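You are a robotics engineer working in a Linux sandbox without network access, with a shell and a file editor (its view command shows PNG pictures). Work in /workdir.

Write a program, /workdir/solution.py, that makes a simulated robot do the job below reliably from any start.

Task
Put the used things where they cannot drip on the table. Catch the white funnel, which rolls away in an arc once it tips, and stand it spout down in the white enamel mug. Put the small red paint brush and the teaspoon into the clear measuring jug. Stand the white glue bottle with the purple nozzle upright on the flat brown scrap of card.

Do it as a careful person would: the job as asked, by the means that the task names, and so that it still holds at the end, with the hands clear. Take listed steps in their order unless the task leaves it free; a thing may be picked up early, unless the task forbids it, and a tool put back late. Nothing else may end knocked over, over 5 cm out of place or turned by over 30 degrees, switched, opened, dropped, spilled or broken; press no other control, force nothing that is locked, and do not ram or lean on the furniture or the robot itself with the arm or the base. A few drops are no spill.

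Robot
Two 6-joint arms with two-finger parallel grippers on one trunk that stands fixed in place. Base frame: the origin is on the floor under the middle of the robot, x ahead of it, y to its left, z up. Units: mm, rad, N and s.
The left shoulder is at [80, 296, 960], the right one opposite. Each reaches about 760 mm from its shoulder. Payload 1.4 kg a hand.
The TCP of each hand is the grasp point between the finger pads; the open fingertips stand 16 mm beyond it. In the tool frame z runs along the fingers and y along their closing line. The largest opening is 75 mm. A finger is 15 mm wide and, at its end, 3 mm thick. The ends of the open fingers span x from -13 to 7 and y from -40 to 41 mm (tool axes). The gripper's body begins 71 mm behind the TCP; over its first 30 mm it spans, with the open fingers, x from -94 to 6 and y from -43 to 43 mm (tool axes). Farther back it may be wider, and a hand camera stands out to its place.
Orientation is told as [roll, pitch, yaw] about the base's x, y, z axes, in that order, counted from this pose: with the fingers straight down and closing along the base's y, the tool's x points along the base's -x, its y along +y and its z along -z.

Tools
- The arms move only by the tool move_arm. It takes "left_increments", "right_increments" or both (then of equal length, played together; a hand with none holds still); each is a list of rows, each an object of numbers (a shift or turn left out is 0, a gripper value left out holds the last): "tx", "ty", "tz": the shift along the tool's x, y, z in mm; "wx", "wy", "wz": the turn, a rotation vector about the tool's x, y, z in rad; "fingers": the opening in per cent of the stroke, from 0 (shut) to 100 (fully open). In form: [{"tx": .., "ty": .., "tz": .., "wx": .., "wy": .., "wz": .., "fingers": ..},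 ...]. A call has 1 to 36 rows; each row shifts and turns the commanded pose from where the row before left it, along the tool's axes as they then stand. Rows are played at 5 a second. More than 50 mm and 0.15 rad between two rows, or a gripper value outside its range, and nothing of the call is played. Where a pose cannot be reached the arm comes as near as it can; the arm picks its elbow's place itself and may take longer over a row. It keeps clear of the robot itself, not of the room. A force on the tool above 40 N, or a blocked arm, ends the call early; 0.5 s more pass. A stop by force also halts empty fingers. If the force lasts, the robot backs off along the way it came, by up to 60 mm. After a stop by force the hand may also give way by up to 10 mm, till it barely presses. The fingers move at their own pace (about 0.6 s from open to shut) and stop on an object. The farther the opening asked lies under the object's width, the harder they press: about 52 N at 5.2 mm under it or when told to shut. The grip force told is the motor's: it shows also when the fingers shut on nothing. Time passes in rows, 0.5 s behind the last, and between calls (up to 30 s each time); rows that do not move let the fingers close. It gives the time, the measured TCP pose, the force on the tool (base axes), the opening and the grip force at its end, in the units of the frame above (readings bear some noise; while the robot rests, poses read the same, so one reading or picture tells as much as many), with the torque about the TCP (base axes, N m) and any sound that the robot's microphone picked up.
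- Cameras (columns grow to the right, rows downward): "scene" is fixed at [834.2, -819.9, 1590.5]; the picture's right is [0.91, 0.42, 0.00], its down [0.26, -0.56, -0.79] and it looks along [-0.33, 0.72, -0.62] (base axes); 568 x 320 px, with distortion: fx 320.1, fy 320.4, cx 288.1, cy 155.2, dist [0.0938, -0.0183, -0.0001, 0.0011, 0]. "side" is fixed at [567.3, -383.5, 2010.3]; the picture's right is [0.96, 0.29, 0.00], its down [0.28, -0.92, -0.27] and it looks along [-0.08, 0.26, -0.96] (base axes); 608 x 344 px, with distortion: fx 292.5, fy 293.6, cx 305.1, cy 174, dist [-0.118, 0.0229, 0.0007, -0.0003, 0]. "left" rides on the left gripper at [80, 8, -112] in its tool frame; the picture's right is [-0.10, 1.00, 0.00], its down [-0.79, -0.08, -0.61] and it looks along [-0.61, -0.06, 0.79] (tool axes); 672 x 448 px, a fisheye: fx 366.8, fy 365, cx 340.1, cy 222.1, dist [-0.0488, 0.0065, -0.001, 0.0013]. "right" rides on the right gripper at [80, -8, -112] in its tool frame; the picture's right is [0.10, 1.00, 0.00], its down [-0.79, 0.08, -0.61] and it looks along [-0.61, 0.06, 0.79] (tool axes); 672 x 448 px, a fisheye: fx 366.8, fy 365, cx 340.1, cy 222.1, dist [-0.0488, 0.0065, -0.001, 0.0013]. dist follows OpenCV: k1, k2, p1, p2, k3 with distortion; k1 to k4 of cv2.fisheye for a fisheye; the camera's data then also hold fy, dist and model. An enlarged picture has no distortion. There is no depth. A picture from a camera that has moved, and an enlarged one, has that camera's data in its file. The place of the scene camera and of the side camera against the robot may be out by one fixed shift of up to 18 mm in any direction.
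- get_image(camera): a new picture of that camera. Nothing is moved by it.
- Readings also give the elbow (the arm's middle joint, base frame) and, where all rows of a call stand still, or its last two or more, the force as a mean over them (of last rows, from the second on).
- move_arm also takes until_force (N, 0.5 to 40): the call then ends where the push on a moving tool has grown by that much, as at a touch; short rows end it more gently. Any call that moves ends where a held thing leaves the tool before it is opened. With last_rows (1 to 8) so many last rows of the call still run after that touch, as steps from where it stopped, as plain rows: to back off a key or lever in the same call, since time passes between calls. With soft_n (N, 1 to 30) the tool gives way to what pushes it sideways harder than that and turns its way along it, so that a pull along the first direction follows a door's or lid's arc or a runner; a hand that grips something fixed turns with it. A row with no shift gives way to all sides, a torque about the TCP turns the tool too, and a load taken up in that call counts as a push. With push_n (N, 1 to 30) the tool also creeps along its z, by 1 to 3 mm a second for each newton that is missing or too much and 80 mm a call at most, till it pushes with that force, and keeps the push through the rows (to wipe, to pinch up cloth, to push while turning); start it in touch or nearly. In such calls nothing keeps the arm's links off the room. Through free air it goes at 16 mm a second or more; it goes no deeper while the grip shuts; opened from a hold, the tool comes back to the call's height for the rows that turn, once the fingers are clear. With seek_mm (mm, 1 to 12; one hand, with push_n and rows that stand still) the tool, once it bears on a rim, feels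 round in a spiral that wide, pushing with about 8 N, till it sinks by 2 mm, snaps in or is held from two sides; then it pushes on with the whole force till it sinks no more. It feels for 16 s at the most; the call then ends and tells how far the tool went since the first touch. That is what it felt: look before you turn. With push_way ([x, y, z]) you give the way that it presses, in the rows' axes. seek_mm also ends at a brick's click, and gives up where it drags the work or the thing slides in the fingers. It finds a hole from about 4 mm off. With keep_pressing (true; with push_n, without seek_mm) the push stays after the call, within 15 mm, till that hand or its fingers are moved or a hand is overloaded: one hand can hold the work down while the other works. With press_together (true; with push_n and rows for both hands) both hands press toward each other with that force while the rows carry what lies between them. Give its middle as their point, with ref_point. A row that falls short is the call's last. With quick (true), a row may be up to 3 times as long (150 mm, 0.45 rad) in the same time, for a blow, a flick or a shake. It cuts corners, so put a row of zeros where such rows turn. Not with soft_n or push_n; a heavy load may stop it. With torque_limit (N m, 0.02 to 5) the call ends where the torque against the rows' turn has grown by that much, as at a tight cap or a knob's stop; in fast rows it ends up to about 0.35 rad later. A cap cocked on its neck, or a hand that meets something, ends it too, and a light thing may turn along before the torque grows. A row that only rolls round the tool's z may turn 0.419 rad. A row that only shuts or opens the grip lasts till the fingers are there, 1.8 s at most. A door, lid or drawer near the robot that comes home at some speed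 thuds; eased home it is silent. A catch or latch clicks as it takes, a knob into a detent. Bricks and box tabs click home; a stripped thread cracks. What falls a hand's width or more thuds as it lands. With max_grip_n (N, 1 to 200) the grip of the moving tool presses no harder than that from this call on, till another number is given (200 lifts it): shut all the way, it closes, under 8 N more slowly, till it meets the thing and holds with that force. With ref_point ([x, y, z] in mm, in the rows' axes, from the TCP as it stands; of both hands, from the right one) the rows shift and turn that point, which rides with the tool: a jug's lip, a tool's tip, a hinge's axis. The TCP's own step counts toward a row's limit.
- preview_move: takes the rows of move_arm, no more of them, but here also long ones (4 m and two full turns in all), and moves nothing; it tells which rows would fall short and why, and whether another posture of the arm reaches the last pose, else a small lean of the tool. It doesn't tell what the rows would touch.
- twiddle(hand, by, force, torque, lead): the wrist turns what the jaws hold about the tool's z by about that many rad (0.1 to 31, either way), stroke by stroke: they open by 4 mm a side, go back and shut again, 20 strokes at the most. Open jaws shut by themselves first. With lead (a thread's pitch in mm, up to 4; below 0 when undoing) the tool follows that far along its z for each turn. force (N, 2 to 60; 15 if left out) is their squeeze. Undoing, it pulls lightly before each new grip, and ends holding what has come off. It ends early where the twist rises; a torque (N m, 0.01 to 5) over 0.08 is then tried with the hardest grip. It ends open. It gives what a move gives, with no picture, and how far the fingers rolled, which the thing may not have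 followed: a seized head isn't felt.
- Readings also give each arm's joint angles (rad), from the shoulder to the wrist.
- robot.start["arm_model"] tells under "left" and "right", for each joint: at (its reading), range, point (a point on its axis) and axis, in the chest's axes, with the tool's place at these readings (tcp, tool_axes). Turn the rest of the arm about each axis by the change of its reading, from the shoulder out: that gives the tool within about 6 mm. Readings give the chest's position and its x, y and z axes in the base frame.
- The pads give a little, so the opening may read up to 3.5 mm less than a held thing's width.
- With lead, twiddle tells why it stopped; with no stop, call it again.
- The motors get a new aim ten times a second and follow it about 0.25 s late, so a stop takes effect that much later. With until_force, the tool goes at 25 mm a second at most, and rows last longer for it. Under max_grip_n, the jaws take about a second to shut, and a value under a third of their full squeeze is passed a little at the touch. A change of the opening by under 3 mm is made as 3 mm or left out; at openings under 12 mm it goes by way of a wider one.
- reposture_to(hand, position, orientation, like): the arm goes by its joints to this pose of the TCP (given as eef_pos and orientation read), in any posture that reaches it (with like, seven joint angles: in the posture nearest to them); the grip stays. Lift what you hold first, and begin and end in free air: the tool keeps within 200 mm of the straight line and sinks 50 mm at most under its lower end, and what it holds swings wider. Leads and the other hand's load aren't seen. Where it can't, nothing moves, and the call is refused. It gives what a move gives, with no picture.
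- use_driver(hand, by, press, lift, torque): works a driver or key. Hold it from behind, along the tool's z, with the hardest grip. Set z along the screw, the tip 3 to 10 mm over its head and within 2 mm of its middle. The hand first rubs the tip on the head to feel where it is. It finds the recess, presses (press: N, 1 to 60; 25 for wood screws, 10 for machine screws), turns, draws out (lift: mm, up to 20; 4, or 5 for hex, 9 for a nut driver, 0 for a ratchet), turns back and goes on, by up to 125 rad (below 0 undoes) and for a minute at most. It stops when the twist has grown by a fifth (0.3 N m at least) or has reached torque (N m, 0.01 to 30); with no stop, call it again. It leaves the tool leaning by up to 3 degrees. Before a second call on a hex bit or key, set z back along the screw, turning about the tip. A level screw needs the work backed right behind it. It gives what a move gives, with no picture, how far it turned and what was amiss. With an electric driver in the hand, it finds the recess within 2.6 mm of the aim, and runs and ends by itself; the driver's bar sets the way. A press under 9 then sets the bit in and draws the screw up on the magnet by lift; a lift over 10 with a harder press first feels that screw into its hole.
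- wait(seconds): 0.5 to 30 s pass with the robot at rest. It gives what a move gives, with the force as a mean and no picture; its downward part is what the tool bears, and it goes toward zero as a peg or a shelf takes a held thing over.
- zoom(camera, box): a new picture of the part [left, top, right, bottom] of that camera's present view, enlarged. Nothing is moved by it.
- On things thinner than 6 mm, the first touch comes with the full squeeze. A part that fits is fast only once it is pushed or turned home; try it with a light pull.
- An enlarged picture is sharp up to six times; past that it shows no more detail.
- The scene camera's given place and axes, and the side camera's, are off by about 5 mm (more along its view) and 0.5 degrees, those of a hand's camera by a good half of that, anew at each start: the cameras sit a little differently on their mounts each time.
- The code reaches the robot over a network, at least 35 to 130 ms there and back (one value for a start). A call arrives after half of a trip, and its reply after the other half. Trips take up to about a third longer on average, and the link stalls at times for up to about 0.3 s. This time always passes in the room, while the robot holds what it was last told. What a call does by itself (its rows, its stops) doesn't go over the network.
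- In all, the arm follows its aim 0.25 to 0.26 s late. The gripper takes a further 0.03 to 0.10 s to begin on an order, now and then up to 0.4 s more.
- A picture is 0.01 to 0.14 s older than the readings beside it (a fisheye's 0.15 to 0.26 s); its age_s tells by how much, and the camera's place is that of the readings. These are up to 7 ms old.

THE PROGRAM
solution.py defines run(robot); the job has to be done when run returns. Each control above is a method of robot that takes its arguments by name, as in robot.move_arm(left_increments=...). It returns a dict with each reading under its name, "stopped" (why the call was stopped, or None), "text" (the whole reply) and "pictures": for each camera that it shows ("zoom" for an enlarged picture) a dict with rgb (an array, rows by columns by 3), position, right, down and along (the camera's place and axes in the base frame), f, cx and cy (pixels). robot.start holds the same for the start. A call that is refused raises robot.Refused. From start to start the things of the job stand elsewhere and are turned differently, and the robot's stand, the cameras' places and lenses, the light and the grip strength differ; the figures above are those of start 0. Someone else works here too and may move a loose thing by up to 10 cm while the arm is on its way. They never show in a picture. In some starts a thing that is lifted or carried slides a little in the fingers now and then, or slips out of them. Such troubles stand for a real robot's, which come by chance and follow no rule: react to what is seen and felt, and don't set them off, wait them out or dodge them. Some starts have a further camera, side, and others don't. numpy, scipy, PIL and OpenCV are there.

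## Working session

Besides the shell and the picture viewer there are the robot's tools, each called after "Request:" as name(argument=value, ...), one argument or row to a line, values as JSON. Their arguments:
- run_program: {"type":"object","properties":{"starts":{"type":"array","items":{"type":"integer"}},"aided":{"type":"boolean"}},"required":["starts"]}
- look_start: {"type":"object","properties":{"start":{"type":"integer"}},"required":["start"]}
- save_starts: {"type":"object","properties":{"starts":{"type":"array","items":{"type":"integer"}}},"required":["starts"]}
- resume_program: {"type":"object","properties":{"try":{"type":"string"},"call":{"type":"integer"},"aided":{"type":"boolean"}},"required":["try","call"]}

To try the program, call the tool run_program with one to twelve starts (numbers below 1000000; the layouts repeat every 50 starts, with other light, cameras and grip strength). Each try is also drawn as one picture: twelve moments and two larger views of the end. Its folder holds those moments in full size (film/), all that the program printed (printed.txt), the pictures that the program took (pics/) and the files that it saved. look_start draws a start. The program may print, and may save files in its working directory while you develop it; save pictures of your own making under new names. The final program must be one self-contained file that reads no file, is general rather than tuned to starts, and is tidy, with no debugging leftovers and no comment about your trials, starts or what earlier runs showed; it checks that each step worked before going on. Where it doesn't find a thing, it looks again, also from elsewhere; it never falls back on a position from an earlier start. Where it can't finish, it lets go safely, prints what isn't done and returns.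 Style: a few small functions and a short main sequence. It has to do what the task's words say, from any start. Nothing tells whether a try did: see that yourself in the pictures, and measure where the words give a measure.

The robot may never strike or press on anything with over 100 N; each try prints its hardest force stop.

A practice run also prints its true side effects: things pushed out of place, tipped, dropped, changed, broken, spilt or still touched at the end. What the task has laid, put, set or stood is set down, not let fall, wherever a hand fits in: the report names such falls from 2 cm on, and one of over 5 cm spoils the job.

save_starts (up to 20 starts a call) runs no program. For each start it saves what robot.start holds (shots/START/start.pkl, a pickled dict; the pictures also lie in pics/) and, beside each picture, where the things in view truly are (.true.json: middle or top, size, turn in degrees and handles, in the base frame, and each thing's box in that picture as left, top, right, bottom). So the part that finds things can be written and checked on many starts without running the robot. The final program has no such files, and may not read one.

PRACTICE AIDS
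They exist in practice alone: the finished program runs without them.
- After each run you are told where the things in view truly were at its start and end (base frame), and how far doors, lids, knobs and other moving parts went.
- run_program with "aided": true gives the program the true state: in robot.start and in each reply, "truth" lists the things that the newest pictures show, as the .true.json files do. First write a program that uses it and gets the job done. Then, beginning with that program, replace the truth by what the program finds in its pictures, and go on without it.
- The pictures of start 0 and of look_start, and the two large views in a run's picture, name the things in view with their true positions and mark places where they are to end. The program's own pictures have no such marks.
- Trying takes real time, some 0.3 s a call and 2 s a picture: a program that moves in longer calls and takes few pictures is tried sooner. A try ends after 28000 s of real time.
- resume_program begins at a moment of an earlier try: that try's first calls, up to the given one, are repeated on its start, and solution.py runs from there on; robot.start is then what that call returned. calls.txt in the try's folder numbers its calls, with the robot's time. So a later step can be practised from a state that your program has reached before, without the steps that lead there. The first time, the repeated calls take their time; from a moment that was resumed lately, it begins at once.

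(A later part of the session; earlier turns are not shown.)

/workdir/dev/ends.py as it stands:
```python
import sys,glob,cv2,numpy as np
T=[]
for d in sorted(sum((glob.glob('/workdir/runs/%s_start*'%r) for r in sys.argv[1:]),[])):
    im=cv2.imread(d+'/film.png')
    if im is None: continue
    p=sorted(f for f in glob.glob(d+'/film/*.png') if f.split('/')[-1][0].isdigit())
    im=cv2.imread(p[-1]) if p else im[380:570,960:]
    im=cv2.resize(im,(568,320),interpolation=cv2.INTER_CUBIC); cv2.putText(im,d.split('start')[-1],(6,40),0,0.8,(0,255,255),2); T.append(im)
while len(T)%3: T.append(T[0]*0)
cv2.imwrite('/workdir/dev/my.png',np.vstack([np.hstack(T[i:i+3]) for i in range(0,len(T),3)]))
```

```bash
cd /workdir; cat src/d_motion.py; cat dev/t_end.py; cat dev/ed.py; cat dev/seq.py
```

```text
# ---------------------------------------------------------------- moving

ROBOT_BODY = np.vstack([lattice((0, 150), (-220, 220), (900, 900), 20), lattice((-30, 50), (-40, 40), (900, 1700), 25)])


def between(a, b, share):
    """Poses on the straight way from a to b."""
    return a @ from_six(np.multiply.outer(share, to_six(inv(a) @ b)))


class Arm:
    """One arm with its calibration, its commanded pose and what it holds."""

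    def __init__(self, robot, hand, pair):
        self.robot, self.hand, self.pair, self.reply = robot, hand, pair, robot.start
        self.command = read_pose(robot.start, hand)
        self.offset, self.trim = np.zeros(6), shift()
        self.mount = self.given_mount = inv(self.command) @ picture_pose(robot.start["pictures"][hand])
        self.thing = self.hold = self.grip = None  # the held thing, the tool's pose in its frame, the kind of grip

    def read_joints(self):
        return inverse(self.hand, read_pose(self.reply, self.hand))

    def joints(self):
        return self.read_joints() + self.offset

    def aimed_joints(self):
        return inverse(self.hand, self.command) + self.offset

    def pose(self):
        return self.trim @ forward(self.hand, self.joints())

    def width(self):
        return self.reply[self.hand + "_grip_width"]

    def balls(self, q=None, opening=None):
        return arm_balls(self.hand, self.joints() if q is None else q, self.width() if opening is None else opening)

    def heed(self, reply, command):
        """Take in the reply to a move that was to end with this commanded pose. A stop resets both arms' commands."""
        stopped = reply["stopped"] or next((key for key in reply if "out of reach" in key), None)
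        for arm in self.pair.values():
            arm.reply, arm.command = reply, read_pose(reply, arm.hand) if reply["stopped"] else arm.command
        self.command = read_pose(reply, self.hand) if stopped else command
        if stopped:
            raise Trouble(f"the {self.hand} arm stopped: {stopped}")

    def send(self, rows, command):
        self.heed(self.robot.move_arm(**{self.hand + "_increments": rows}), command)

    def send_pose(self, pose):
        position, angles = pose[:3, 3].tolist(), Rotation.from_matrix((pose @ DOWN)[:3, :3]).as_euler("xyz").tolist()
        self.heed(self.robot.reposture_to(hand=self.hand, position=position, orientation=angles), pose)

    def play(self, way, speed):
        """Follow way(share), which gives joint angles, with a soft start and end."""
        for count in range(3, 400):
            share = np.linspace(0, 1, count + 1)
            motors = way(share ** 2 * (3 - 2 * share)) - self.offset
            poses = forward(self.hand, np.clip(motors, JOINT_LOW, JOINT_HIGH))
            poses[0] = self.command
            steps = to_six(inv(poses[:-1]) @ poses[1:])
            if norm(steps[1:, :3]).max() < speed / 5 and norm(steps[1:, 3:]).max() < min(0.13, speed / 1400):
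                break
        if self.thing == "bottle":  # under its weight the tool hangs so far below its aim that rows may end as blocked
            for pose in poses[2 - count % 2::2]:
                self.send_pose(pose)
            return
        rows = [dict(zip(("tx", "ty", "tz", "wx", "wy", "wz"), step.tolist())) for step in steps]
        for first in range(0, count, 36):
            self.send(rows[first:first + 36], poses[min(first + 36, count)])

    def swing(self, goal, speed=200):
        """Move by the joints, keeping up what the command leads by to bear a load."""
        start, self.trim = self.aimed_joints(), shift()
        goal = goal + (start - self.joints()) * (self.thing == "bottle")
        self.play(lambda share: start + np.outer(share, goal - start), speed)

    def slide(self, aim, speed=60):
        """Move the commanded pose on a straight line, to that of these joint angles."""
        start, goal = forward(self.hand, np.array([self.aimed_joints(), aim]))
        self.play(lambda share: inverse(self.hand, between(start, goal, share)), speed)

    def solve(self, pose):
        return inverse(self.hand, inv(self.trim) @ pose)

    def nudge(self, goal, speed):
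        """Slide by what is missing to a pose, so that the command keeps its lead against friction and load."""
        self.slide(self.aimed_joints() + self.solve(goal) - self.joints(), speed)

    def reach(self, goal, speed=60, within=6, nudges=1):
        """Go to a pose in short stages and take out the error that is left. If something blocks the way, go back."""
        start, stages = self.aimed_joints(), int(gap(self.pose(), goal) / 55) + 1
        for pose in between(self.pose(), goal, np.minimum(np.arange(1, stages + nudges + 1) / stages, 1)):
            self.nudge(pose, speed)
            if gap(self.pose(), goal) < within:
                return
            if norm((self.command - read_pose(self.reply, self.hand))[:3, 3]) > 32 + 45 * (self.thing == "bottle"):
                self.slide(start)
                raise Trouble(f"something is in the way of the {self.hand} arm")

    def fingers(self, opening):
        self.send([{"fingers": float(np.clip(opening / 0.75, 0, 100))}], self.command)

    def pressing(self):
        return self.reply[self.hand + "_grasp_force"] > 20

    def holding(self):
        """Whether the fingers still have their thing; the bottle's nozzle alone gives no hold."""
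        return self.thing is not None and self.width() > (20 if self.thing == "bottle" else 0.7)


class Space:
    """Free space for one arm among a cloud of obstacle points, over a table whose front edge is at some x."""

    def __init__(self, arm, cloud, edge):
        self.arm, self.edge, self.tree = arm, edge, cKDTree(np.vstack([cloud, ROBOT_BODY]), 32)
        self.load = apply(inv(arm.hold), SPARSE[arm.thing]) if arm.thing else np.zeros((0, 3))

    def gaps(self, centres, radii, limit=45):
        return np.minimum(self.tree.query(centres, distance_upper_bound=limit + np.max(radii))[0] - radii, limit)

    def hand_room(self, q, opening=None, touching=0, limit=45):
        """Least gap of the arm from obstacles and table; so many of its first balls may just touch the table."""
        centres, radii = self.arm.balls(q, opening)
        centres, radii = centres[..., :-2, :], radii[:-2]
        gaps = [self.gaps(centres[..., part, :], radii[part], limit).min(-1) for part in (radii < 12, radii >= 12)]
        heights = centres[..., 2] - TABLE - radii
        heights[..., :touching] = 4 * (heights[..., :touching] + 6)
        return np.min(gaps + [heights.min(-1)], 0)

    def room(self, q):
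        """Least gap of the arm and of what it holds. A load that is high up or beyond the table's edge counts as tight."""
        x, _, z = np.moveaxis(load := apply(forward(self.arm.hand, q), self.load), -1, 0)
        gaps = np.min([self.gaps(load, 2), z - TABLE, np.maximum(np.minimum(x - self.edge, 1290 - z), 18)], 0)
        return np.min([self.hand_room(q), gaps.min(-1, initial=99), outreach(q) - 45], 0)

    def route(self, goal):
        """Joint waypoints from where the arm is to goal; only near these two may the way be tight."""
        start = self.arm.joints()
        ends = np.array([start, goal])
        tight = self.room(ends) - 4

        def clear(a, b):
            q = np.linspace(a, b, int(abs(b - a).max() / 0.035) + 3)
            least = np.minimum(need, (tight + need * norm(q[:, None] - ends)).min(1))
            return (self.room(q[2::4]) >= least[2::4]).all() and (self.room(q) >= least).all()

        for need, spread in ((35, 0.25), (25, 0.45), (12, 0.6)):
            if clear(start, goal):
                return [goal]
            vias = start + RNG.uniform(-0.1, 1.1, (300, 1)) * (goal - start) + RNG.normal(size=(300, 6)) * spread
            vias = vias[(joint_room(vias - self.arm.offset, 0.55) > 0.05) & (self.room(vias) > need + 5)]
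            firsts, lasts = [], []
            for via in vias[np.argsort(norm(vias - start) + norm(vias - goal))[:60]]:
                out, home = clear(start, via), clear(goal, via)
                if out and home:
                    return [via, goal]
                firsts, lasts = firsts + [via] * int(out), lasts + [via] * int(home)
            for a, b in product(firsts[:8], lasts[:8]):
                if clear(a, b):
                    return [a, b, goal]
        raise Trouble(f"no clear way for the {self.arm.hand} arm")
from looks import *
runs=sorted(p.split('/')[-2] for p in glob.glob('/workdir/runs/*/look001.pkl'))
sel=[r for r in runs if truth(int(r.split('start')[1]))['scrap card']['centre'][1]>180]+runs[40:100:5]
T=[]
for r in sel:
    try: d=read(r,1)
    except Exception as e: print(r,'bad'); continue
    V=d['views']; end=truth(int(r.split('start')[1]))['scrap card']['centre'][1]-840
    num=sum(v.weight()*v.plan(v.rgb)[...,0] for v in V); den=sum(v.weight() for v in V)
    tone=num.sum(0)/(den.sum(0)+1); g=gaussian_filter1d(tone,2,order=1)[:130]
    print(r,len(V),'end',end,'found',AREA[2]+CELL*g.argmax(),'slope %.1f'%g.max(),'ratio %.2f'%(g.max()/np.median(tone)),np.round(tone[:130:10]).astype(int))
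    T.append(np.clip(num/(den+.01),0,255).astype(np.uint8)[:,:200])
n=8
while len(T)%n: T.append(T[0]*0)
cv2.imwrite('/workdir/dev/my.png',np.vstack([np.hstack(T[i:i+n]) for i in range(0,len(T),n)]))
def sub(path, old, new):
    path='/workdir/'+{'A':'src/a_base.py','B':'src/b_views.py','C':'src/c_shapes.py','S':'src/c_sight.py','D':'src/d_motion.py','E':'src/e_cell.py','G':'src/g_plans.py','H':'src/h_skills.py','K':'dev/hooks.py'}[path]
    s=open(path).read(); assert s.count(old)==1,(path,old,s.count(old)); open(path,'w').write(s.replace(old,new))
import sys
L=[l.split() for l in open('/workdir/runs/%s/calls.txt'%sys.argv[1])]; a,b=int(sys.argv[2]),int(sys.argv[3])
out=[];prev=None
for c in L[a-1:b]:
    k={'move_arm':'M','wait':'w','get_image':'i','zoom':'z','reposture_to':'R'}[c[3]]
    if k=='M' and prev!='M': out.append(' %s@%.0f:'%(c[0],float(c[1])))
    if k=='w' and prev=='M': out.append('[%s]'%c[0])
    out.append(k); prev=k
print(''.join(out).replace('wiwi','L').replace('z'*12,'Z'))
```

```bash
cd /workdir/dev; export OMP_NUM_THREADS=1; python ends.py 074 075; ls ../tries 2>/dev/null | tail -30; ls ..
```

```text
__pycache__
build.sh
dev
pics
runs
shots
solution.py
src
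start0
```

View /workdir/dev/my.png

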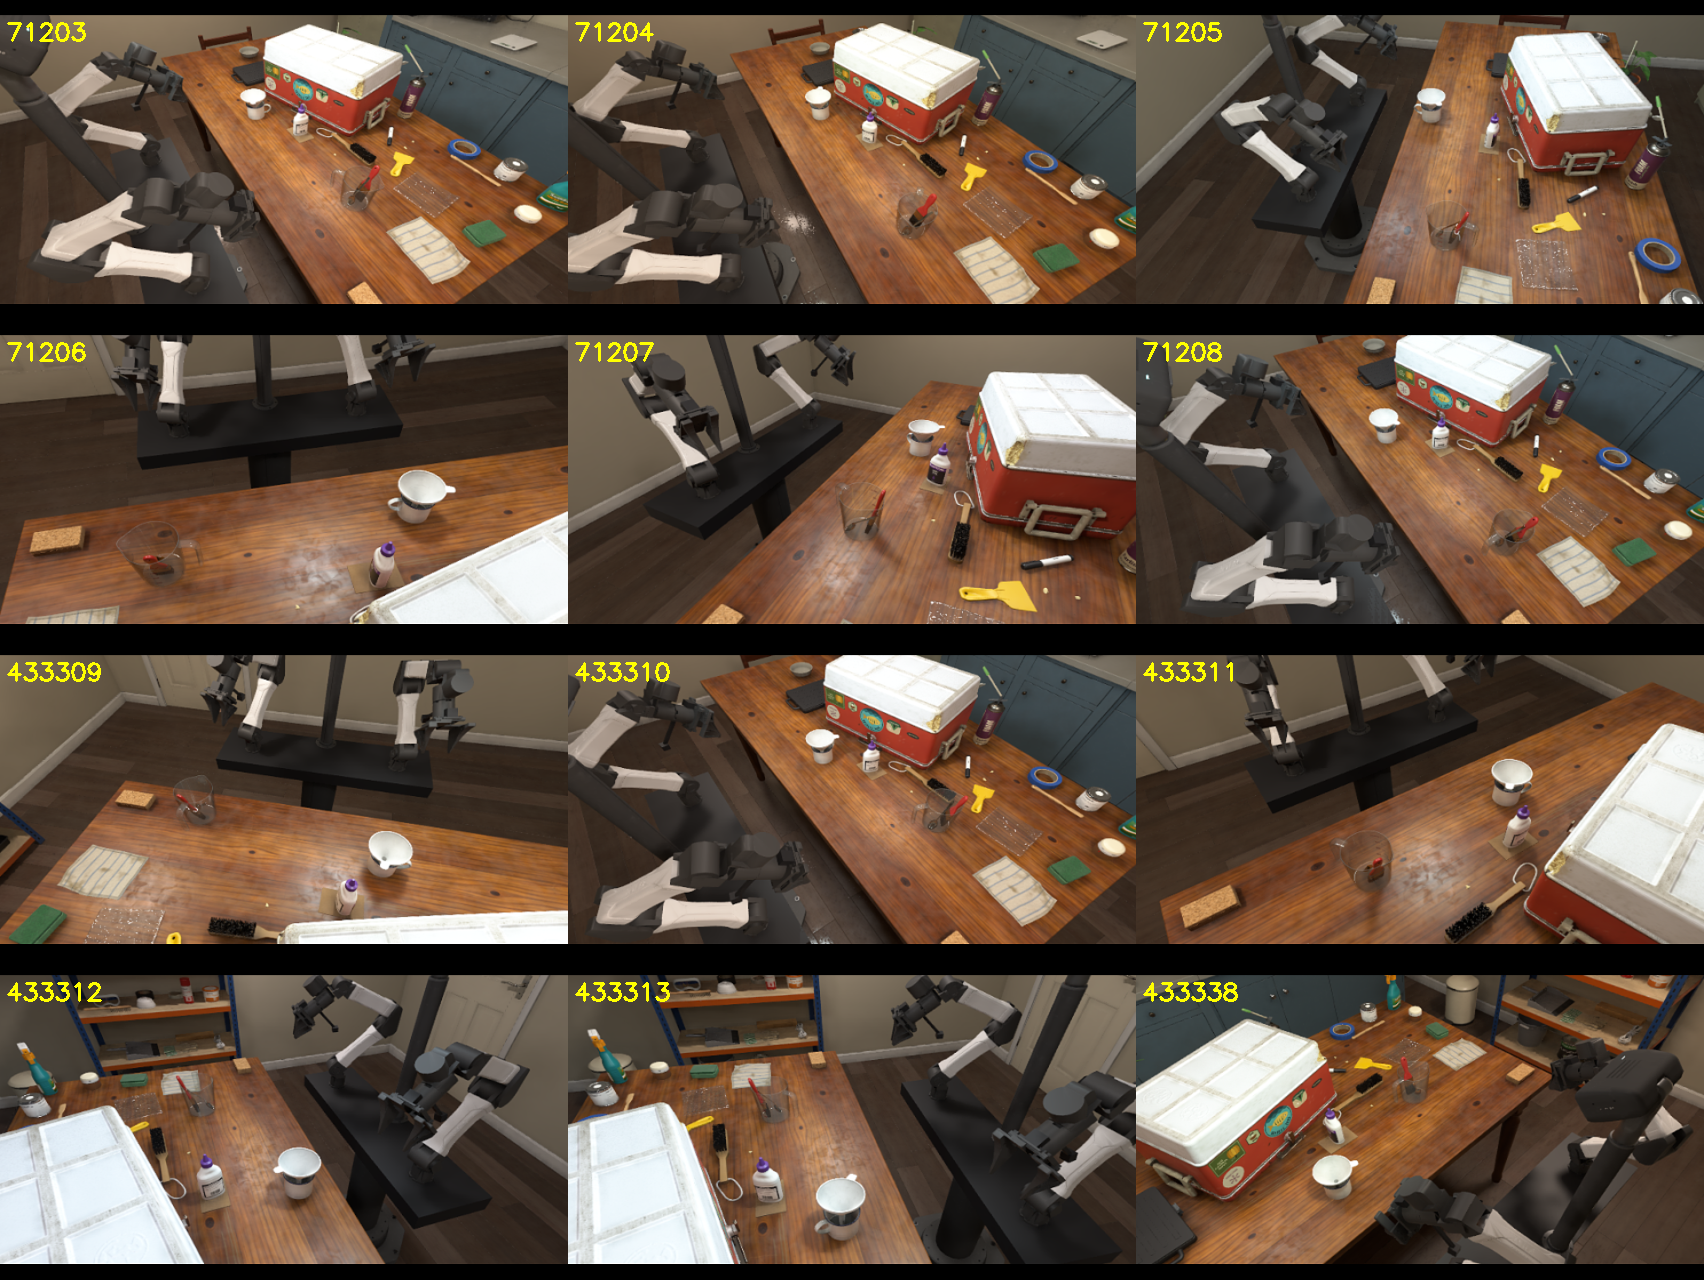

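```bash
cd /workdir; ls runs | tail -26; cat dev/ends.py; cat dev/replay.py; cat dev/t_338.py; cat dev/pick.py
```

```text
071_start6184
071_start6190
072_start6191
072_start6192
072_start6193
072_start6194
072_start6195
072_start6196
073_start6197
073_start6198
073_start6199
073_start6200
073_start6201
073_start6202
074_start71203
074_start71204
074_start71205
074_start71206
074_start71207
074_start71208
075_start433309
075_start433310
075_start433311
075_start433312
075_start433313
075_start433338
import sys,glob,cv2,numpy as np
T=[]
for d in sorted(sum((glob.glob('/workdir/runs/%s_start*'%r) for r in sys.argv[1:]),[])):
    im=cv2.imread(d+'/film.png')
    if im is None: continue
    p=sorted(f for f in glob.glob(d+'/film/*.png') if f.split('/')[-1][0].isdigit())
    im=cv2.imread(p[-1]) if p else im[380:570,960:]
    im=cv2.resize(im,(568,320),interpolation=cv2.INTER_CUBIC); cv2.putText(im,d.split('start')[-1],(6,40),0,0.8,(0,255,255),2); T.append(im)
while len(T)%3: T.append(T[0]*0)
cv2.imwrite('/workdir/dev/my.png',np.vstack([np.hstack(T[i:i+3]) for i in range(0,len(T),3)]))
"""Rebuild looks of a final-build try from its pictures."""
from lib import *
class Replay:
    Refused=RuntimeError
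    def __init__(s,run):
        d='/workdir/runs/'+run; s.start=pickle.load(open('/workdir/shots/%s/start.pkl'%run.split('start')[1],'rb'))
        calls=[l.split() for l in open(d+'/calls.txt')]; calls=[c for c in calls if c[3] in('get_image','zoom')]
        ps=sorted(glob.glob(d+'/pics/*.png'),key=lambda p:int(os.path.basename(p).split('_')[0]))
        s.ps=dict(zip([int(c[0]) for c in calls],[p for p in ps if not os.path.basename(p).startswith('000')]))
        s.cell=S.Cell(s)
    def pic(s,n):
        p=s.ps[n]; j=json.load(open(p[:-3]+'json')); j['rgb']=np.ascontiguousarray(cv2.imread(p)[...,::-1]); return p.split('_')[-1][:-4],j
    def place(s,hand,j,width):
        a=s.cell.arms[hand]; P=picture_pose(j)@inv(a.given_mount)
        a.reply={hand+'_eef_pos':P[:3,3],hand+'_orientation':Rotation.from_matrix((P@DOWN)[:3,:3]).as_euler('xyz'),hand+'_grip_width':width}
    def parked(s):
        for h,a in s.cell.arms.items():
            P=forward(h,mirrored(h,PARKED)); a.reply={h+'_eef_pos':P[:3,3],h+'_orientation':Rotation.from_matrix((P@DOWN)[:3,:3]).as_euler('xyz'),h+'_grip_width':75}
    def wait(s,**k): return s._a.reply
    def get_image(s,camera): return {'pictures':{camera:s._j}}
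    def views(s,a,b,widths={},survey=False):
        P=[s.pic(n) for n in range(a,b+1) if n in s.ps]; V=[]; c=s.cell
        if not survey:
            for k,j in P:
                if k!='zoom': s.place(k,j,widths.get(k,75))
        for k,j in P:
            if survey: s.parked()
            if k=='zoom':
                name=min(c.fixed,key=lambda n:norm(c.fixed[n][:3,3]-j['position'])); V.append(c.masked(S.View(j,name,c.fixed[name])))
            else:
                s.place(k,j,widths.get(k,75)); s._a,s._j=c.arms[k],j; V.append(c.hand_view(s._a))
        return V
    def first(s):
        ns=[n for n in s.ps if 'zoom' not in s.ps[n]][:10]; V=s.views(0,ns[-1],survey=True); c=s.cell
        f=[v for v in V if v.camera in c.fixed]; h=[v for v in V if v.camera not in c.fixed]
        c.fixed_views=lambda p:f; c.tour=lambda:h; s.parked(); return c.survey()
from replay import *
R=Replay('075_start433338'); c=R.cell; V0=R.first()
for n in PARTS:
    if n!='block': c.locate(n,V0)
print({n:np.round(middle(n,p)) for n,p in c.things.items()})
c.things['funnel']=c.things['mug']@shift(z=7); c.done={'funnel'}
c.things.pop('brush'); c.things.pop('spoon')
V=charted(R.views(371,413,survey=True)); print(len(V),[v.camera for v in V])
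def inj(name,views):
    home=c.things['jug']
    poses=[home@turn("z",az)@stood(x,0,5,0,lean,0) for az in np.arange(12)*np.pi/6 for x,lean in LEANS[name]]
    F=sorted((fit(name,p,views,p@shift(z=80),(9,9,4,0.12,0.12,0.4)) for p in poses),key=lambda f:-f.match)
    for f in F[:5]: print(name,'%.2f'%f.match,np.round(middle(name,f.pose)),np.round(f.pose[:3,2],2), 'dark %.2f'%match(name,f.pose,views,HELD_SPOON) if name=='spoon' else '')
    return F[0]
c.things['brush']=inj('brush',V).pose; c.done.add('brush')
inj('spoon',V)
place,before=c.first_seen['spoon']
for f in search('spoon',V,c.free_cells('spoon',0,FAR)): print('stray %.2f before %.2f'%(f.match,match('spoon',f.pose,before)),np.round(middle('spoon',f.pose)),np.round(f.pose[:3,2],2))
V2=charted(R.views(415,430))
for f in search('spoon',V2,c.free_cells('spoon',0,FAR)): print('stray2 %.2f before %.2f'%(f.match,match('spoon',f.pose,before)),np.round(middle('spoon',f.pose)),np.round(f.pose[:3,2],2))
import sys,glob,os,json,cv2,numpy as np
def pics(run):
    d='/workdir/runs/'+run
    calls=[l.split() for l in open(d+'/calls.txt')]; calls=[c for c in calls if c[3] in('get_image','zoom')]
    ps=sorted(glob.glob(d+'/pics/*.png'),key=lambda p:int(os.path.basename(p).split('_')[0]))
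    return dict(zip([int(c[0]) for c in calls],[p for p in ps if not os.path.basename(p).startswith('000')]))
if __name__=='__main__':
    T=[]
    for spec in sys.argv[1:]:
        run,ns=spec.split(':'); P=pics(run)
        for n in ns.split(','):
            k=int(n.rstrip('abcdefghijklmnopqrstuvwxyz')); im=cv2.imread(P[k])
            if 'zoom' not in P[k]: im=im[60:300,200:480]
            im=cv2.resize(im,(400,343),interpolation=cv2.INTER_CUBIC); cv2.putText(im,run[-4:]+' '+n,(4,18),0,0.6,(0,255,255),2); T.append(im)
    while len(T)%4: T.append(T[0]*0)
    cv2.imwrite('/workdir/dev/my.png',np.vstack([np.hstack(T[i:i+4]) for i in range(0,len(T),4)]))
```

```bash
cd /workdir; head -5 runs/075_start433310/calls.txt; ls runs/075_start433310; cat runs/075_start433310/printed.txt; ls runs/*/log.txt | wc -l; ls runs/*/log.txt | tail -5; cat dev/hooks.py
```

```text
1 2.0 s move_arm
2 4.5 s move_arm
3 5.9 s move_arm
4 7.8 s move_arm
5 10.4 s move_arm
calls.txt
film
film.png
pics
printed.txt
solution.py
deliver spoon - no way to move the spoon
126
runs/067_start6171/log.txt
runs/071_start6159/log.txt
runs/071_start6164/log.txt
runs/071_start6184/log.txt
runs/071_start6190/log.txt

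# ================= development hooks (not part of the final program)
import pickle as _pk, time as _tm, traceback as _tb
_LOGF=open('log.txt','w'); _N=[0]; _CELL=[None]; _TRUTH={}; _T0=_tm.time()
_NAMES={'funnel':'funnel','mug':'enamel mug','jug':'measuring jug','bottle':'glue bottle','brush':'paint brush','spoon':'teaspoon','card':'scrap card'}
def _fmt(x):
    if isinstance(x,np.ndarray): return '['+' '.join('%.1f'%v if abs(v)<100 else '%.0f'%v for v in x.ravel())+']'
    if isinstance(x,float): return '%.2f'%x
    return str(x)
def LOG(*a):
    c=_CELL[0]; t=max(x.reply['t'] for x in c.arms.values()) if c else 0
    print('%4.0f %4.0f'%(t,_tm.time()-_T0),*map(_fmt,a),file=_LOGF,flush=True)
def _centre(name,pose):
    p=SHAPES[name]; return apply(pose,((p.min(0)+p.max(0))/2)[None])[0]
def _vs(name,pose):
    t=_TRUTH.get(_NAMES[name])
    if not t: return ''
    return 'err '+_fmt(_centre(name,pose)-np.array(t['centre']))+' true tilt %s yaw %s low %.0f'%(t['tilt'],t['yaw'],t['foot_top_z'][0]-880)
class _Robot:
    def __init__(s,r): s._r=r; s.start=r.start; s.Refused=r.Refused
    def __getattr__(s,k):
        f=getattr(s._r,k)
        def g(**kw):
            r=f(**kw); t=r.get('truth') if k in('zoom','get_image') else None
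            if t: _TRUTH.update({x['name']:x for x in (t['things'] if isinstance(t,dict) else t)})
            if k=='move_arm':
                for key in r:
                    if 'sound' in key or 'heard' in key: LOG('   SOUND',key,r[key])
            return r
        return g
def _dump(views,tag):
    c=_CELL[0]; _N[0]+=1
    vs=[{**{k:v for k,v in x.__dict__.items() if k not in('cues','rgb','clear')},'jpg':cv2.imencode('.jpg',x.rgb,[1,96,cv2.IMWRITE_JPEG_SAMPLING_FACTOR,cv2.IMWRITE_JPEG_SAMPLING_FACTOR_444])[1],'png':cv2.imencode('.png',np.clip(x.clear,0,FAR).astype(np.uint16))[1]} for x in views]
    _pk.dump(dict(tag=tag,views=vs,truth=dict(_TRUTH),things=dict(c.things),done=set(c.done),built=None if c.built is None else np.packbits(c.built),arms={h:dict(pose=a.pose(),joints=a.joints(),offset=a.offset,mount=a.mount,thing=a.thing,hold=a.hold,width=a.width()) for h,a in c.arms.items()}),open('look%03d.pkl'%_N[0],'wb'))
def _wrap(owner,key,after=None,before=None):
    f=getattr(owner,key) if isinstance(owner,type) else owner[key]
    def g(*a,**k):
        m=before(*a,**k) if before else None
        try: r=f(*a,**k)
        except Trouble as e:
            if not getattr(e,'told',0): LOG('!! TROUBLE in',key,':',e); e.told=1
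            raise
        if after: after(m,r,*a,**k)
        return r
    if isinstance(owner,type): setattr(owner,key,g)
    else: owner[key]=g
_G=globals()
_wrap(Cell,'__init__',lambda m,r,c,robot:_CELL.__setitem__(0,c))
def _a_look(m,r,c,*a):
    tag=[f.name for f in _tb.extract_stack() if f.name not in('g','_a_look','<lambda>')][-2:]
    _dump(r,tag); LOG('  look',_N[0],*tag,len(r),*[('%s %s'%(h[0],_fmt(x.pose()[:3,3]-forward(h,x.joints())[:3,3])) if v.charted else h[0]+' --') for (h,x),v in zip(c.arms.items(),r)])
_wrap(Cell,'look',_a_look,lambda *a:_TRUTH.clear())
def _a_built(m,r,c):
    if _TEST.get('only') and not _TEST.get('seen'):
        _TEST['seen']=1
        for n in PARTS:
            if n!='block': c.locate(n,r)
        if 'funnel' not in _TEST['only'] and 'mug' in c.things:
            _TEST['ghost']=apply(c.things['mug']@shift(z=7),SHAPES['funnel']); c.fixtures=np.vstack([c.fixtures,_TEST['ghost']])
    _dump(r,['survey']); LOG('survey dumped',_N[0],len(r),'uncharted',len(r)-len(charted(r)))
_wrap(Cell,'survey',_a_built)
_LAST=[]
_wrap(_G,'fit_resting',lambda m,r,*a:_LAST.append(r))
def _b_loc(c,n,v,*a): _LAST.clear(); return c.things.get(n)
def _a_loc(old,r,c,n,v,*a):
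    if not r: return LOG('   locate',n,'UNSEEN',*[float(f.match) for f in _LAST[:1]],'best %.2f'%max(f.match for f in _LAST))
    ms=[f.match for f in _LAST if f.pose is c.things[n]]; far=[f.match for f in _LAST if norm(middle(n,f.pose)-middle(n,c.things[n]))>25]
    LOG('   locate',n,float(ms[0]),'first %.2f false %.2f'%(_LAST[0].match,max(far,default=0)) if len(_LAST)>1 else '','moved %.1f'%norm(middle(n,old)-middle(n,c.things[n])) if old is not None else middle(n,c.things[n]),_vs(n,c.things[n]))
_wrap(Cell,'locate',_a_loc,_b_loc)
_FITS=[]
_wrap(_G,'fit',lambda m,r,*a,**k:_FITS.append(r))
def _b_hold(a,v): _FITS.clear(); return a.hold
def _a_hold(old,r,a,v):
    c=_CELL[0]
    d=to_six(inv(a.hold)@old); LOG('   hold',a.thing,'w',float(a.width()),'m',' '.join('%.2f'%f.match for f in _FITS),'change',d[:3],np.degrees(d[3:]),_vs(a.thing,c.where(a.thing)),'est tilt %.0f'%np.degrees(np.arccos(np.clip(c.where(a.thing)[2,2],-1,1))))
_wrap(_G,'check_hold',_a_hold,_b_hold)
_wrap(_G,'displacement',lambda m,r,n,p,v,*x:(LOG('   displ',*[x.camera for x in v][:3],float(_FITS[-2].match),float(_FITS[-1].match),r.pose[:3,3]),_FITS.clear()))
def _a_plan(m,r,c,*a):
    if r.merit>-np.inf: LOG(' plan',r.name,r.arm.hand,r.grip.make.__name__,r.goal.base or r.goal.rise,float(r.merit),'tool z',(c.where(r.name)@r.hold)[:3,2],(frame(c,r.goal)@r.down@r.hold)[:3,2],'down',(frame(c,r.goal)@r.down)[:3,3],(frame(c,r.goal)@r.down)[:3,2])
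_wrap(_G,'plan',_a_plan)
_wrap(Arm,'reach',lambda m,r,a,goal,*x:LOG('    reach',a.hand[0],goal[:3,3]-a.pose()[:3,3],'gap %.1f'%gap(goal,a.pose()),'bias',np.degrees(a.aimed_joints()-a.joints())))
_wrap(Arm,'fingers',lambda m,r,a,o:LOG('    fingers',a.hand[0],o,float(a.width())))
_wrap(Arm,'heed'); _wrap(Space,'route',lambda m,r,*a:LOG('    route',len(r)))
for _k in ('rake','take','pick_up','give_up','put_down','carry','set_down','hand_over','let_go','deliver','choose'):
    _wrap(_G,_k,None,lambda *a,_k=_k,**k:LOG(_k.upper(),*[x for x in a if isinstance(x,str)],*[(x.arm.hand,x.grip.make.__name__,x.goal.base) for x in a if isinstance(x,Plan)]))
def _a_in(m,r,c,n,*x,**k): LOG('IN_PLACE',n,r,'unknown') if n not in c.things else LOG('IN_PLACE',n,r,'best %.2f'%max([f.match for f in _FITS if f.pose is c.things[n]] or [0]),_vs(n,c.things[n]),'est tilt %.0f'%np.degrees(np.arccos(np.clip(c.things[n][2,2],-1,1))))
_wrap(_G,'in_place',_a_in,lambda *a,**k:_FITS.clear())
_run=run
import os as _os, json as _js
_TEST=_js.load(open('/workdir/dev/test.json')).get(_os.getcwd().split('start')[-1],{}) if _os.path.exists('/workdir/dev/test.json') else {}
_send=Arm.send
def _ENDX(a,rows):
    p=a.command
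    for r in rows: p=p@from_six([r.get(k,0) for k in ('tx','ty','tz','wx','wy','wz')])
    return p[0,3]
def _drop_send(a,rows,end):
    d=_TEST.get('drop')
    if d and a.thing==d[0] and a.grip.make.__name__==d[1] and len(rows)>8 and 'carry' in [f.name for f in _tb.extract_stack()] and (len(d)<4 or _ENDX(a,rows)>d[3]):
        _TEST.pop('drop'); k=int(len(rows)*d[2]); _send(a,rows[:k]+[{'fingers':70}],end); LOG('FORCED DROP at',a.pose()[:3,3])
        a.command=read_pose(a.reply,a.hand); raise Trouble('forced drop')
    return _send(a,rows,end)
Arm.send=_drop_send
def run(robot):
    LOG(str(_TEST))
    if _TEST.get('only'):
        for n in list(HOME):
            if n not in _TEST['only']: HOME.pop(n)
    if 'left' not in robot.start.get('pictures',{}):
        robot.start['pictures']={}
        for c in ('left','right','scene','side'):
            try: robot.start['pictures'].update(robot.get_image(camera=c)['pictures'])
            except robot.Refused: pass
    if _TEST.get('noside'): robot.start['pictures'].pop('side',None)
    try: _run(_Robot(robot))
    except BaseException: LOG(_tb.format_exc()); raise
    import resource; LOG('END rss MB',resource.getrusage(0).ru_maxrss//1024)
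```

```bash
cd /workdir; cat src/c_shapes.py; cat src/c_sight.py
```

```text
# ---------------------------------------------------------------- shapes of the things

# Weights for the logs of red, green and blue that make a part stand out from the table.
WHITE, PALE, STEEL, DARK, RED, PURPLE, TAN, SHADE, GLINT = np.array([
    [-4, 3.5, 2.5], [-7, 3, 4], [-12, 3, 5], [-7, -3, 0], [7, -9, 3], [1, -4, 4], [-8, 12, 0.5], [-15, 5, 0], [-17, 0, 22]])


def marks(points, normals, colour, line=False):
    """Rows of point, outward normal, colour weights, and whether the part shows as a line instead of an edge."""
    return np.hstack([points, normals / norm(normals)[:, None], np.tile([*colour, line], (len(points), 1))])


def lathe(colour, *rows, pitch=5.0):
    """Marks on a body with oval sections, from rows of z, half sizes along x and y, and x of the middle."""
    rows = np.array([(*row, row[1], 0) if len(row) == 2 else (*row, 0)[:4] for row in rows], float)
    lengths = np.r_[0, np.cumsum(norm(np.diff(rows[:, :3], axis=0)))]
    fine = np.array([np.interp(np.arange(0, lengths[-1], 0.1), lengths, column) for column in rows.T]).T
    fine = gaussian_filter1d(fine, 5, axis=0, mode="nearest")
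    slope = np.gradient(fine, axis=0)
    bend = abs(np.gradient(np.unwrap(np.arctan2(slope[:, 0], slope[:, 2]))))
    index = np.unique(np.cumsum(norm(slope[:, :3]) / pitch + bend / 0.25).astype(int), return_index=True)[1]
    rings = []
    for (z, a, b, x), (dz, da, db, dx) in zip(fine[index], slope[index]):
        angle = np.linspace(0, 2 * np.pi, max(24, 4 * int(1.5 * max(a, b) / pitch)), endpoint=False)
        c, s = np.cos(angle), np.sin(angle)
        reach = np.hypot(a * c, b * s)
        rings.append(marks(vec(x + a * a * c / reach, b * b * s / reach, z),
                           vec(c * dz, s * dz, -(a * da * c * c + b * db * s * s) / reach - dx * c), colour))
    return np.vstack(rings)


def wire(colour, path, radius):
    """Marks on a wire along a path; one of no thickness shows as a line."""
    along = np.gradient(path, axis=0)
    first = np.cross(along, [0.3, 0.7, 0.65])
    first, second = (v / norm(v)[:, None] for v in (first, np.cross(along, first)))
    normals = np.vstack([np.cos(a) * first + np.sin(a) * second for a in np.arange(24) * np.pi / 12])
    return marks(np.tile(path, (24, 1)) + radius * normals, normals, colour, radius == 0)


def arc(radius, z, start=-np.pi, end=np.pi, beak=0):
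    angle = np.arange(start, end, 5 / radius)
    radius = radius + beak * np.exp(-((angle - np.pi) / 0.3) ** 2)
    return vec(radius * np.cos(angle), radius * np.sin(angle), z)


def strap(*corners):
    """A path in the x-z plane."""
    lengths = np.r_[0, np.cumsum(norm(np.diff(corners, axis=0)))]
    x, z = (np.interp(np.arange(0, lengths[-1], 5), lengths, column) for column in np.transpose(corners))
    return vec(x, 0, z)


def moved(pose, part):
    return np.hstack([apply(pose, part[:, :3]), part[:, 3:6] @ pose[:3, :3].T, part[:, 6:]])


def sheet(y, z, x):
    """Marks on the outside of the rim of a tan rectangle with these half sizes."""
    rim = wire(TAN, strap((0, z), (y, z), (y, -z), (-y, -z), (-y, z), (0, z)), 1)
    return moved(shift(x) @ turn("z", np.pi / 2), rim[(rim[:, :3] * rim[:, 3:6]).sum(1) > 2])


def thinned(points, pitch):
    return points[np.unique(np.round(points[:, :3] / pitch), axis=0, return_index=True)[1]]


# Each thing's z is its long axis, pointing up when it stands; handles and the funnel's tab point along x.
FLAT = turn("y", -np.pi / 2)
PARTS = {
    "funnel": [lathe(WHITE, (0, 4), (0, 6.5), (52, 8.8), (116, 56), (117, 57.5), (125, 57.5), (125, 54)),
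               moved(shift(z=124) @ inv(FLAT), lathe(WHITE, (59, 1, 11), (73, 1, 11), (77, 1, 7), (77, 0.5, 1)))],
    "mug": [lathe(WHITE, (0, 36), (0, 39), (4, 41), (74, 42)), lathe(PALE, (76, 44), (79, 44), (80, 43), (80, 40)),
            wire(WHITE, strap((43, 25), (57, 28), (67, 38), (70, 48), (67, 58), (57, 68), (43, 71)), 6)],
    "jug": [lathe(SHADE, (5, 50), (140, 59.5)), wire(GLINT, arc(47, 3), 0), wire(GLINT, arc(58, 144, -2.6, 2.6), 0),
            np.vstack([wire(GLINT, arc(58, 144, 2.6, 3.7, 13), 0),
                       wire(GLINT, strap((62, 131), (75, 131), (86, 127), (94, 117), (97, 100), (95, 35)), 8)])],
    "bottle": [lathe(PURPLE, (132, 14.5), (149, 14.5), (151, 7.5), (175, 3.5), (175, 1)),
               lathe(PALE, (0, 28, 16), (0, 31, 19), (4, 34, 22), (100, 34, 22), (128, 15, 14), (131, 13))],
    "brush": [lathe(STEEL, (1, 1, 2), (1, 5, 20), (40, 7, 21), (73, 7, 21)),
              lathe(RED, (80, 6.5, 20), (106, 5.5, 9), (122, 5.5, 9), (152, 5.5, 12.5), (168, 4.5, 11.5), (178, 1, 2))],
    "spoon": [lathe(STEEL, (0, 1, 2, 2), (8, 4, 10.5), (24, 6.5, 15, -1), (38, 5, 10.5), (46, 2, 3.5, 3),
                    (62, 1.7, 2.3, 4.5), (100, 1.7, 3.8, -1), (132, 1.7, 4.8, -5), (140, 1, 2, -5.5), pitch=4)],
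    "card": [sheet(39, 59, 0)],
    "block": [sheet(30, 54, 29)],  # the cork sanding block, which is only in the way
}
MARKS = {name: np.vstack(parts) for name, parts in PARTS.items()}
HELD_SPOON = marks(*np.hsplit(MARKS["spoon"][:, :6], 2), DARK)  # lifted, it mirrors the table and shows by its darkness
SHAPES = {name: thinned(rows[:, :3], 4) for name, rows in MARKS.items()}
SPARSE = {name: thinned(points, np.sqrt(len(points)) / 3.3) for name, points in SHAPES.items()}
# The ways a thing can rest on the table, each with the height at which its section is easiest to spot.
RESTS = {"funnel": [(shift(z=125) @ turn("x", np.pi), 4), (shift(55, 0, 5.5) @ turn("y", -1.155), 30)],
         "bottle": [(shift(), 140), (shift(88, 0, 21) @ FLAT @ turn("z", np.pi / 2), 21)],
         "spoon": [(shift(70, 0, 7) @ FLAT, 6), (shift(70, 0, 3) @ turn("y", -1.5) @ turn("z", np.pi), 9)],
         "brush": [(shift(88, 0, 6.5) @ FLAT, 6)], "card": [(shift(z=2) @ FLAT, 2)],
         "block": [(FLAT, 29)], "mug": [(shift(), 78)], "jug": [(shift(), 147)]}


# ---------------------------------------------------------------- fitting and finding things

Fit = namedtuple("Fit", "match pose")
SURE, SEEN = 0.5, 0.38  # matches that need no second thought, and that count as found at all
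STEP = 0.75
ACROSS = np.arange(-28, 29) * STEP  # where the colours are sampled across an outline
LOGS = np.log(np.arange(256, dtype=np.float32) + 14)


def outline(name, pose, view, rows):
    """The marks that the view shows on the thing's outline, in the base frame."""
    rows = moved(pose, rows)
    rays = rows[:, :3] - view.pose[:3, 3]
    rays /= norm(rays)[:, None]
    facing = (rays * rows[:, 3:6]).sum(1)
    rows[:, 3:6] -= facing[:, None] * rays
    rows = rows[np.argsort(abs(facing))[:np.count_nonzero(abs(facing) < 0.15)]]
    pixels, depth = view.project(rows[:, :3])
    rows = rows[sample(view.clear, *pixels.T[:, None])[0] * (depth > 30) > np.maximum(depth, 0)] if len(rows) else rows
    if not len(rows):
        return rows
    pixels, depth = view.project(rows[:, :3] + 4.5 * rows[:, 3:6])
    size = np.median(depth) / view.lens[0, 0]
    apart = cKDTree(view.project(apply(pose, SHAPES[name]))[0]).query(pixels)[0] * size
    outer = np.nonzero((apart > 3.3) | (rows[:, 9] > 0))[0]
    return rows[outer[np.unique(np.c_[pixels * size / 4, rows[:, 9]].round()[outer], axis=0, return_index=True)[1]]]


def responses(name, pose, views, rows=None):
    """Marks on the outlines, their weights, and how much like an outline the pictures look across each."""
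    found = [(np.zeros((0, 10)), np.zeros(0), np.zeros((0, len(ACROSS))))]
    for view in views:
        if not view.shows(apply(pose, SHAPES[name][::25])):
            continue
        own = outline(name, pose, view, MARKS[name] if rows is None else rows)
        if len(own):
            pixels, depth = view.project(own[:, None, :3] + ACROSS[:, None] * own[:, None, 3:6])
            u, v = np.moveaxis(pixels, -1, 0)
            tone = np.einsum("nsc,nc->ns", LOGS[sample(view.rgb, u, v)], own[:, 6:9])
            sharp = view.lens[0, 0] / np.median(depth)
            sigma = max(0.8, 1 / sharp) / STEP
            answer = np.where(own[:, 9:] > 0, -2 * sigma ** 2 * gaussian_filter1d(tone, sigma, order=2),
                              -2.5 * sigma * gaussian_filter1d(tone, sigma, order=1))
            seen = minimum_filter1d(sample(view.clear, u, v) > depth, 7)
            found.append((own, seen[:, len(ACROSS) // 2] * np.clip(sharp, 0.4, 2), answer / (1 + abs(answer)) * seen))
    return [np.concatenate(column) for column in zip(*found)]


def fit(name, pose, views, axes, doubt, rows=None):
    """Move a pose along and about given axes, as far as doubt allows, till its outlines fit the views."""
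    total, doubt = np.zeros(6), np.array(doubt, float)
    for width in (4, 2, 0.7):
        now = axes @ from_six(total)
        own, weight, answer = responses(name, now @ inv(axes) @ pose, views, rows)
        if weight.sum() < 5:
            return Fit(0.0, pose)
        own, table = moved(inv(now), own), gaussian_filter1d(np.maximum(answer, -0.1), width / STEP) * np.sqrt(1 + width)
        lever, table = np.hstack([own[:, 3:6], np.cross(own[:, :3], own[:, 3:6])]) / STEP, table.astype(np.float32)

        def merit(x):
            u = x @ lever.T + len(ACROSS) // 2
            found = sample(table, u, np.broadcast_to(np.arange(len(own)), u.shape)) @ weight / (weight.sum() + 20)
            return found - 0.006 * (((x + total) / (doubt + 1e-9)) ** 2).sum(1)

        sigma = doubt * min(1, 3 * width / doubt[:3].max())
        starts = RNG.normal(size=(150, 6)) * sigma * np.linspace(0, 1.3, 150)[:, None]
        total += evolve(merit, starts, sigma / 3, 7, 60, 8, 0.72)[0]
    pose = axes @ from_six(total) @ inv(axes) @ pose
    return Fit(match(name, pose, views, rows), pose)


def match(name, pose, views, rows=None):
    """How well the pictures show a thing's outline at a pose, from 0 to 1."""
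    _, weight, answer = responses(name, pose, views, rows)
    return answer[:, abs(ACROSS) < 1.6].max(1) @ weight / (weight.sum() + 10)


def middle(name, pose):
    return apply(pose, SHAPES[name]).mean(0)


def best(fits):
    return max(fits, key=lambda found: found[0])


def upright(pose):
    return abs(pose[2, 2]) > 0.97


def landed(name, pose):
    """A thing's pose once it has come straight down onto the table."""
    return shift(z=TABLE - apply(pose, SHAPES[name])[:, 2].min()) @ pose


def displacement(name, pose, views, sags=(0,)):
    """By which shift the views show a thing, or its first part, away from a pose. The slim spoon is easily mistaken."""
    for sag in sags:
        found = best(fit(name, shift(z=-sag) @ pose, views, shift(), (7, 7, 4, 0, 0, 0), rows)
                     for rows in (MARKS[name], PARTS[name][0]))
        if found.match > (SURE if name == "spoon" else SEEN):
            return found._replace(pose=found.pose @ inv(pose))
    return Fit(0.0, shift())


def fit_resting(name, pose, views):
    for doubt in (9, 3):
        spin = 0 if upright(pose) and name != "bottle" else doubt / 45
        found = fit(name, pose, views, shift(*middle(name, pose)), (doubt, doubt, 0, 0, 0, spin))
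        pose = found.pose
    return found


def best_spin(name, pose, views):
    """An upright thing turned so that its last part, the one that isn't round, fits best."""
    poses = pose @ turn("z", np.arange(36) * np.pi / 18)
    scores = [match(name, spun, views, PARTS[name][-1]) for spun in poses]
    return poses[gaussian_filter1d(scores, 0.7, mode="wrap").argmax()]


def settle(name, pose, views):
    """A thing on the table fitted from a rough place; if it stands, its turn is found too."""
    for _ in range(2 * upright(pose)):
        pose = fit_resting(name, best_spin(name, pose, views), views).pose
    return fit_resting(name, pose, views)


def relief(views, colour, z):
    """The views' common picture of the level plane at height z: what stands out there in a colour."""
    total, weights = np.zeros(PLAN_SIZE[::-1], np.float32), 1
    for view in views:
        weight = view.weight(z)
        if weight.any():
            tone = cv2.LUT(view.plan(view.rgb, z), LOGS) @ colour.astype(np.float32)
            detail = band(np.maximum(tone, np.median(tone[weight > 0]) - 1), weight, 1, 12)
            total, weights = total + weight * detail / (1.5 + abs(detail)), weights + weight
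    return total / weights


def stencil(rows):
    """A filter that answers to these marks of a level section, centred on the origin."""
    image = np.zeros((141, 141), np.float32)
    for offset, edge, line in ((-2.5, 1, -1), (0, 0, 2), (2.5, -1, -1)):
        place = np.round((rows[:, :2] + offset * (1 + rows[:, 9:]) * rows[:, 3:5]) / CELL).astype(int) + 70
        np.add.at(image, tuple(place.T), np.where(rows[:, 9] > 0, line, edge))
    return blur(image, 1)


def seeds(name, rest, height, views, free, count=3):
    """Likely poses of a thing that rests in one way on the free cells; each quarter of its section has to show."""
    rows = moved(rest, MARKS[name])
    rows = thinned(rows[(abs(rows[:, 2] - height) < 6) & (abs(rows[:, 5]) < 0.35)] * [1, 1, 0, *[1] * 7], 3)
    quarter = 2 * (rows[:, 0] > np.median(rows[:, 0])) + (rows[:, 1] > 0)
    colours, tint = np.unique(rows[:, 6:9], axis=0, return_inverse=True)
    images = [relief(views, colour, TABLE + height) for colour in colours]

    def answer(yaw, part):
        return sum(cv2.filter2D(images[k], -1, stencil(moved(turn("z", yaw), rows[part & (tint == k)])))
                   for k in np.unique(tint[part])) / part.sum()

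    peaks, yaws = np.full(free.shape, -1.0), np.zeros(free.shape)
    for yaw in np.arange(1 if upright(rest) else 48) * np.pi / 24:
        score = np.min([answer(yaw, quarter == k) for k in range(4)], 0)
        better = free & (score > peaks)
        peaks[better], yaws[better] = score[better], yaw
    for _ in range(count):
        row, column = np.unravel_index(peaks.argmax(), peaks.shape)
        cv2.circle(peaks, (int(column), int(row)), 20, -1, -1)
        yield on_table(*cells_to_points(row, column, 0)[:2], yaws[row, column]) @ rest


def search(name, views, free):
    """Fits of a thing at its likeliest places on the free cells of the table."""
    return [settle(name, pose, views) for rest, height in RESTS[name] for pose in seeds(name, rest, height, views, free)]


def front_edge(views):
    """The x at which the table begins: there its wood rises out of the dark floor."""
    tone = sum(view.weight() * view.plan(view.rgb)[..., 0] for view in views).sum(1)
    tone /= sum(view.weight() for view in views).sum(1) + 1
    return AREA[0] + CELL * gaussian_filter1d(tone, 2, order=1)[:130].argmax()


def built_up(views):
    """Cells taken by large things that stand along the back of the table."""
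    covered = (sum(view.weight() * (0.55 - wood(view)) for view in views) > 0).astype(np.uint8)
    covered = cv2.morphologyEx(cv2.morphologyEx(covered, cv2.MORPH_CLOSE, disc(9)), cv2.MORPH_OPEN, disc(25))
    labels = cv2.connectedComponents(covered)[1]
    behind = np.isin(labels, labels[-30:][covered[-30:] > 0]).astype(np.uint8)
    return cv2.erode(cv2.dilate(behind, disc(75)), disc(55)) > 0
```

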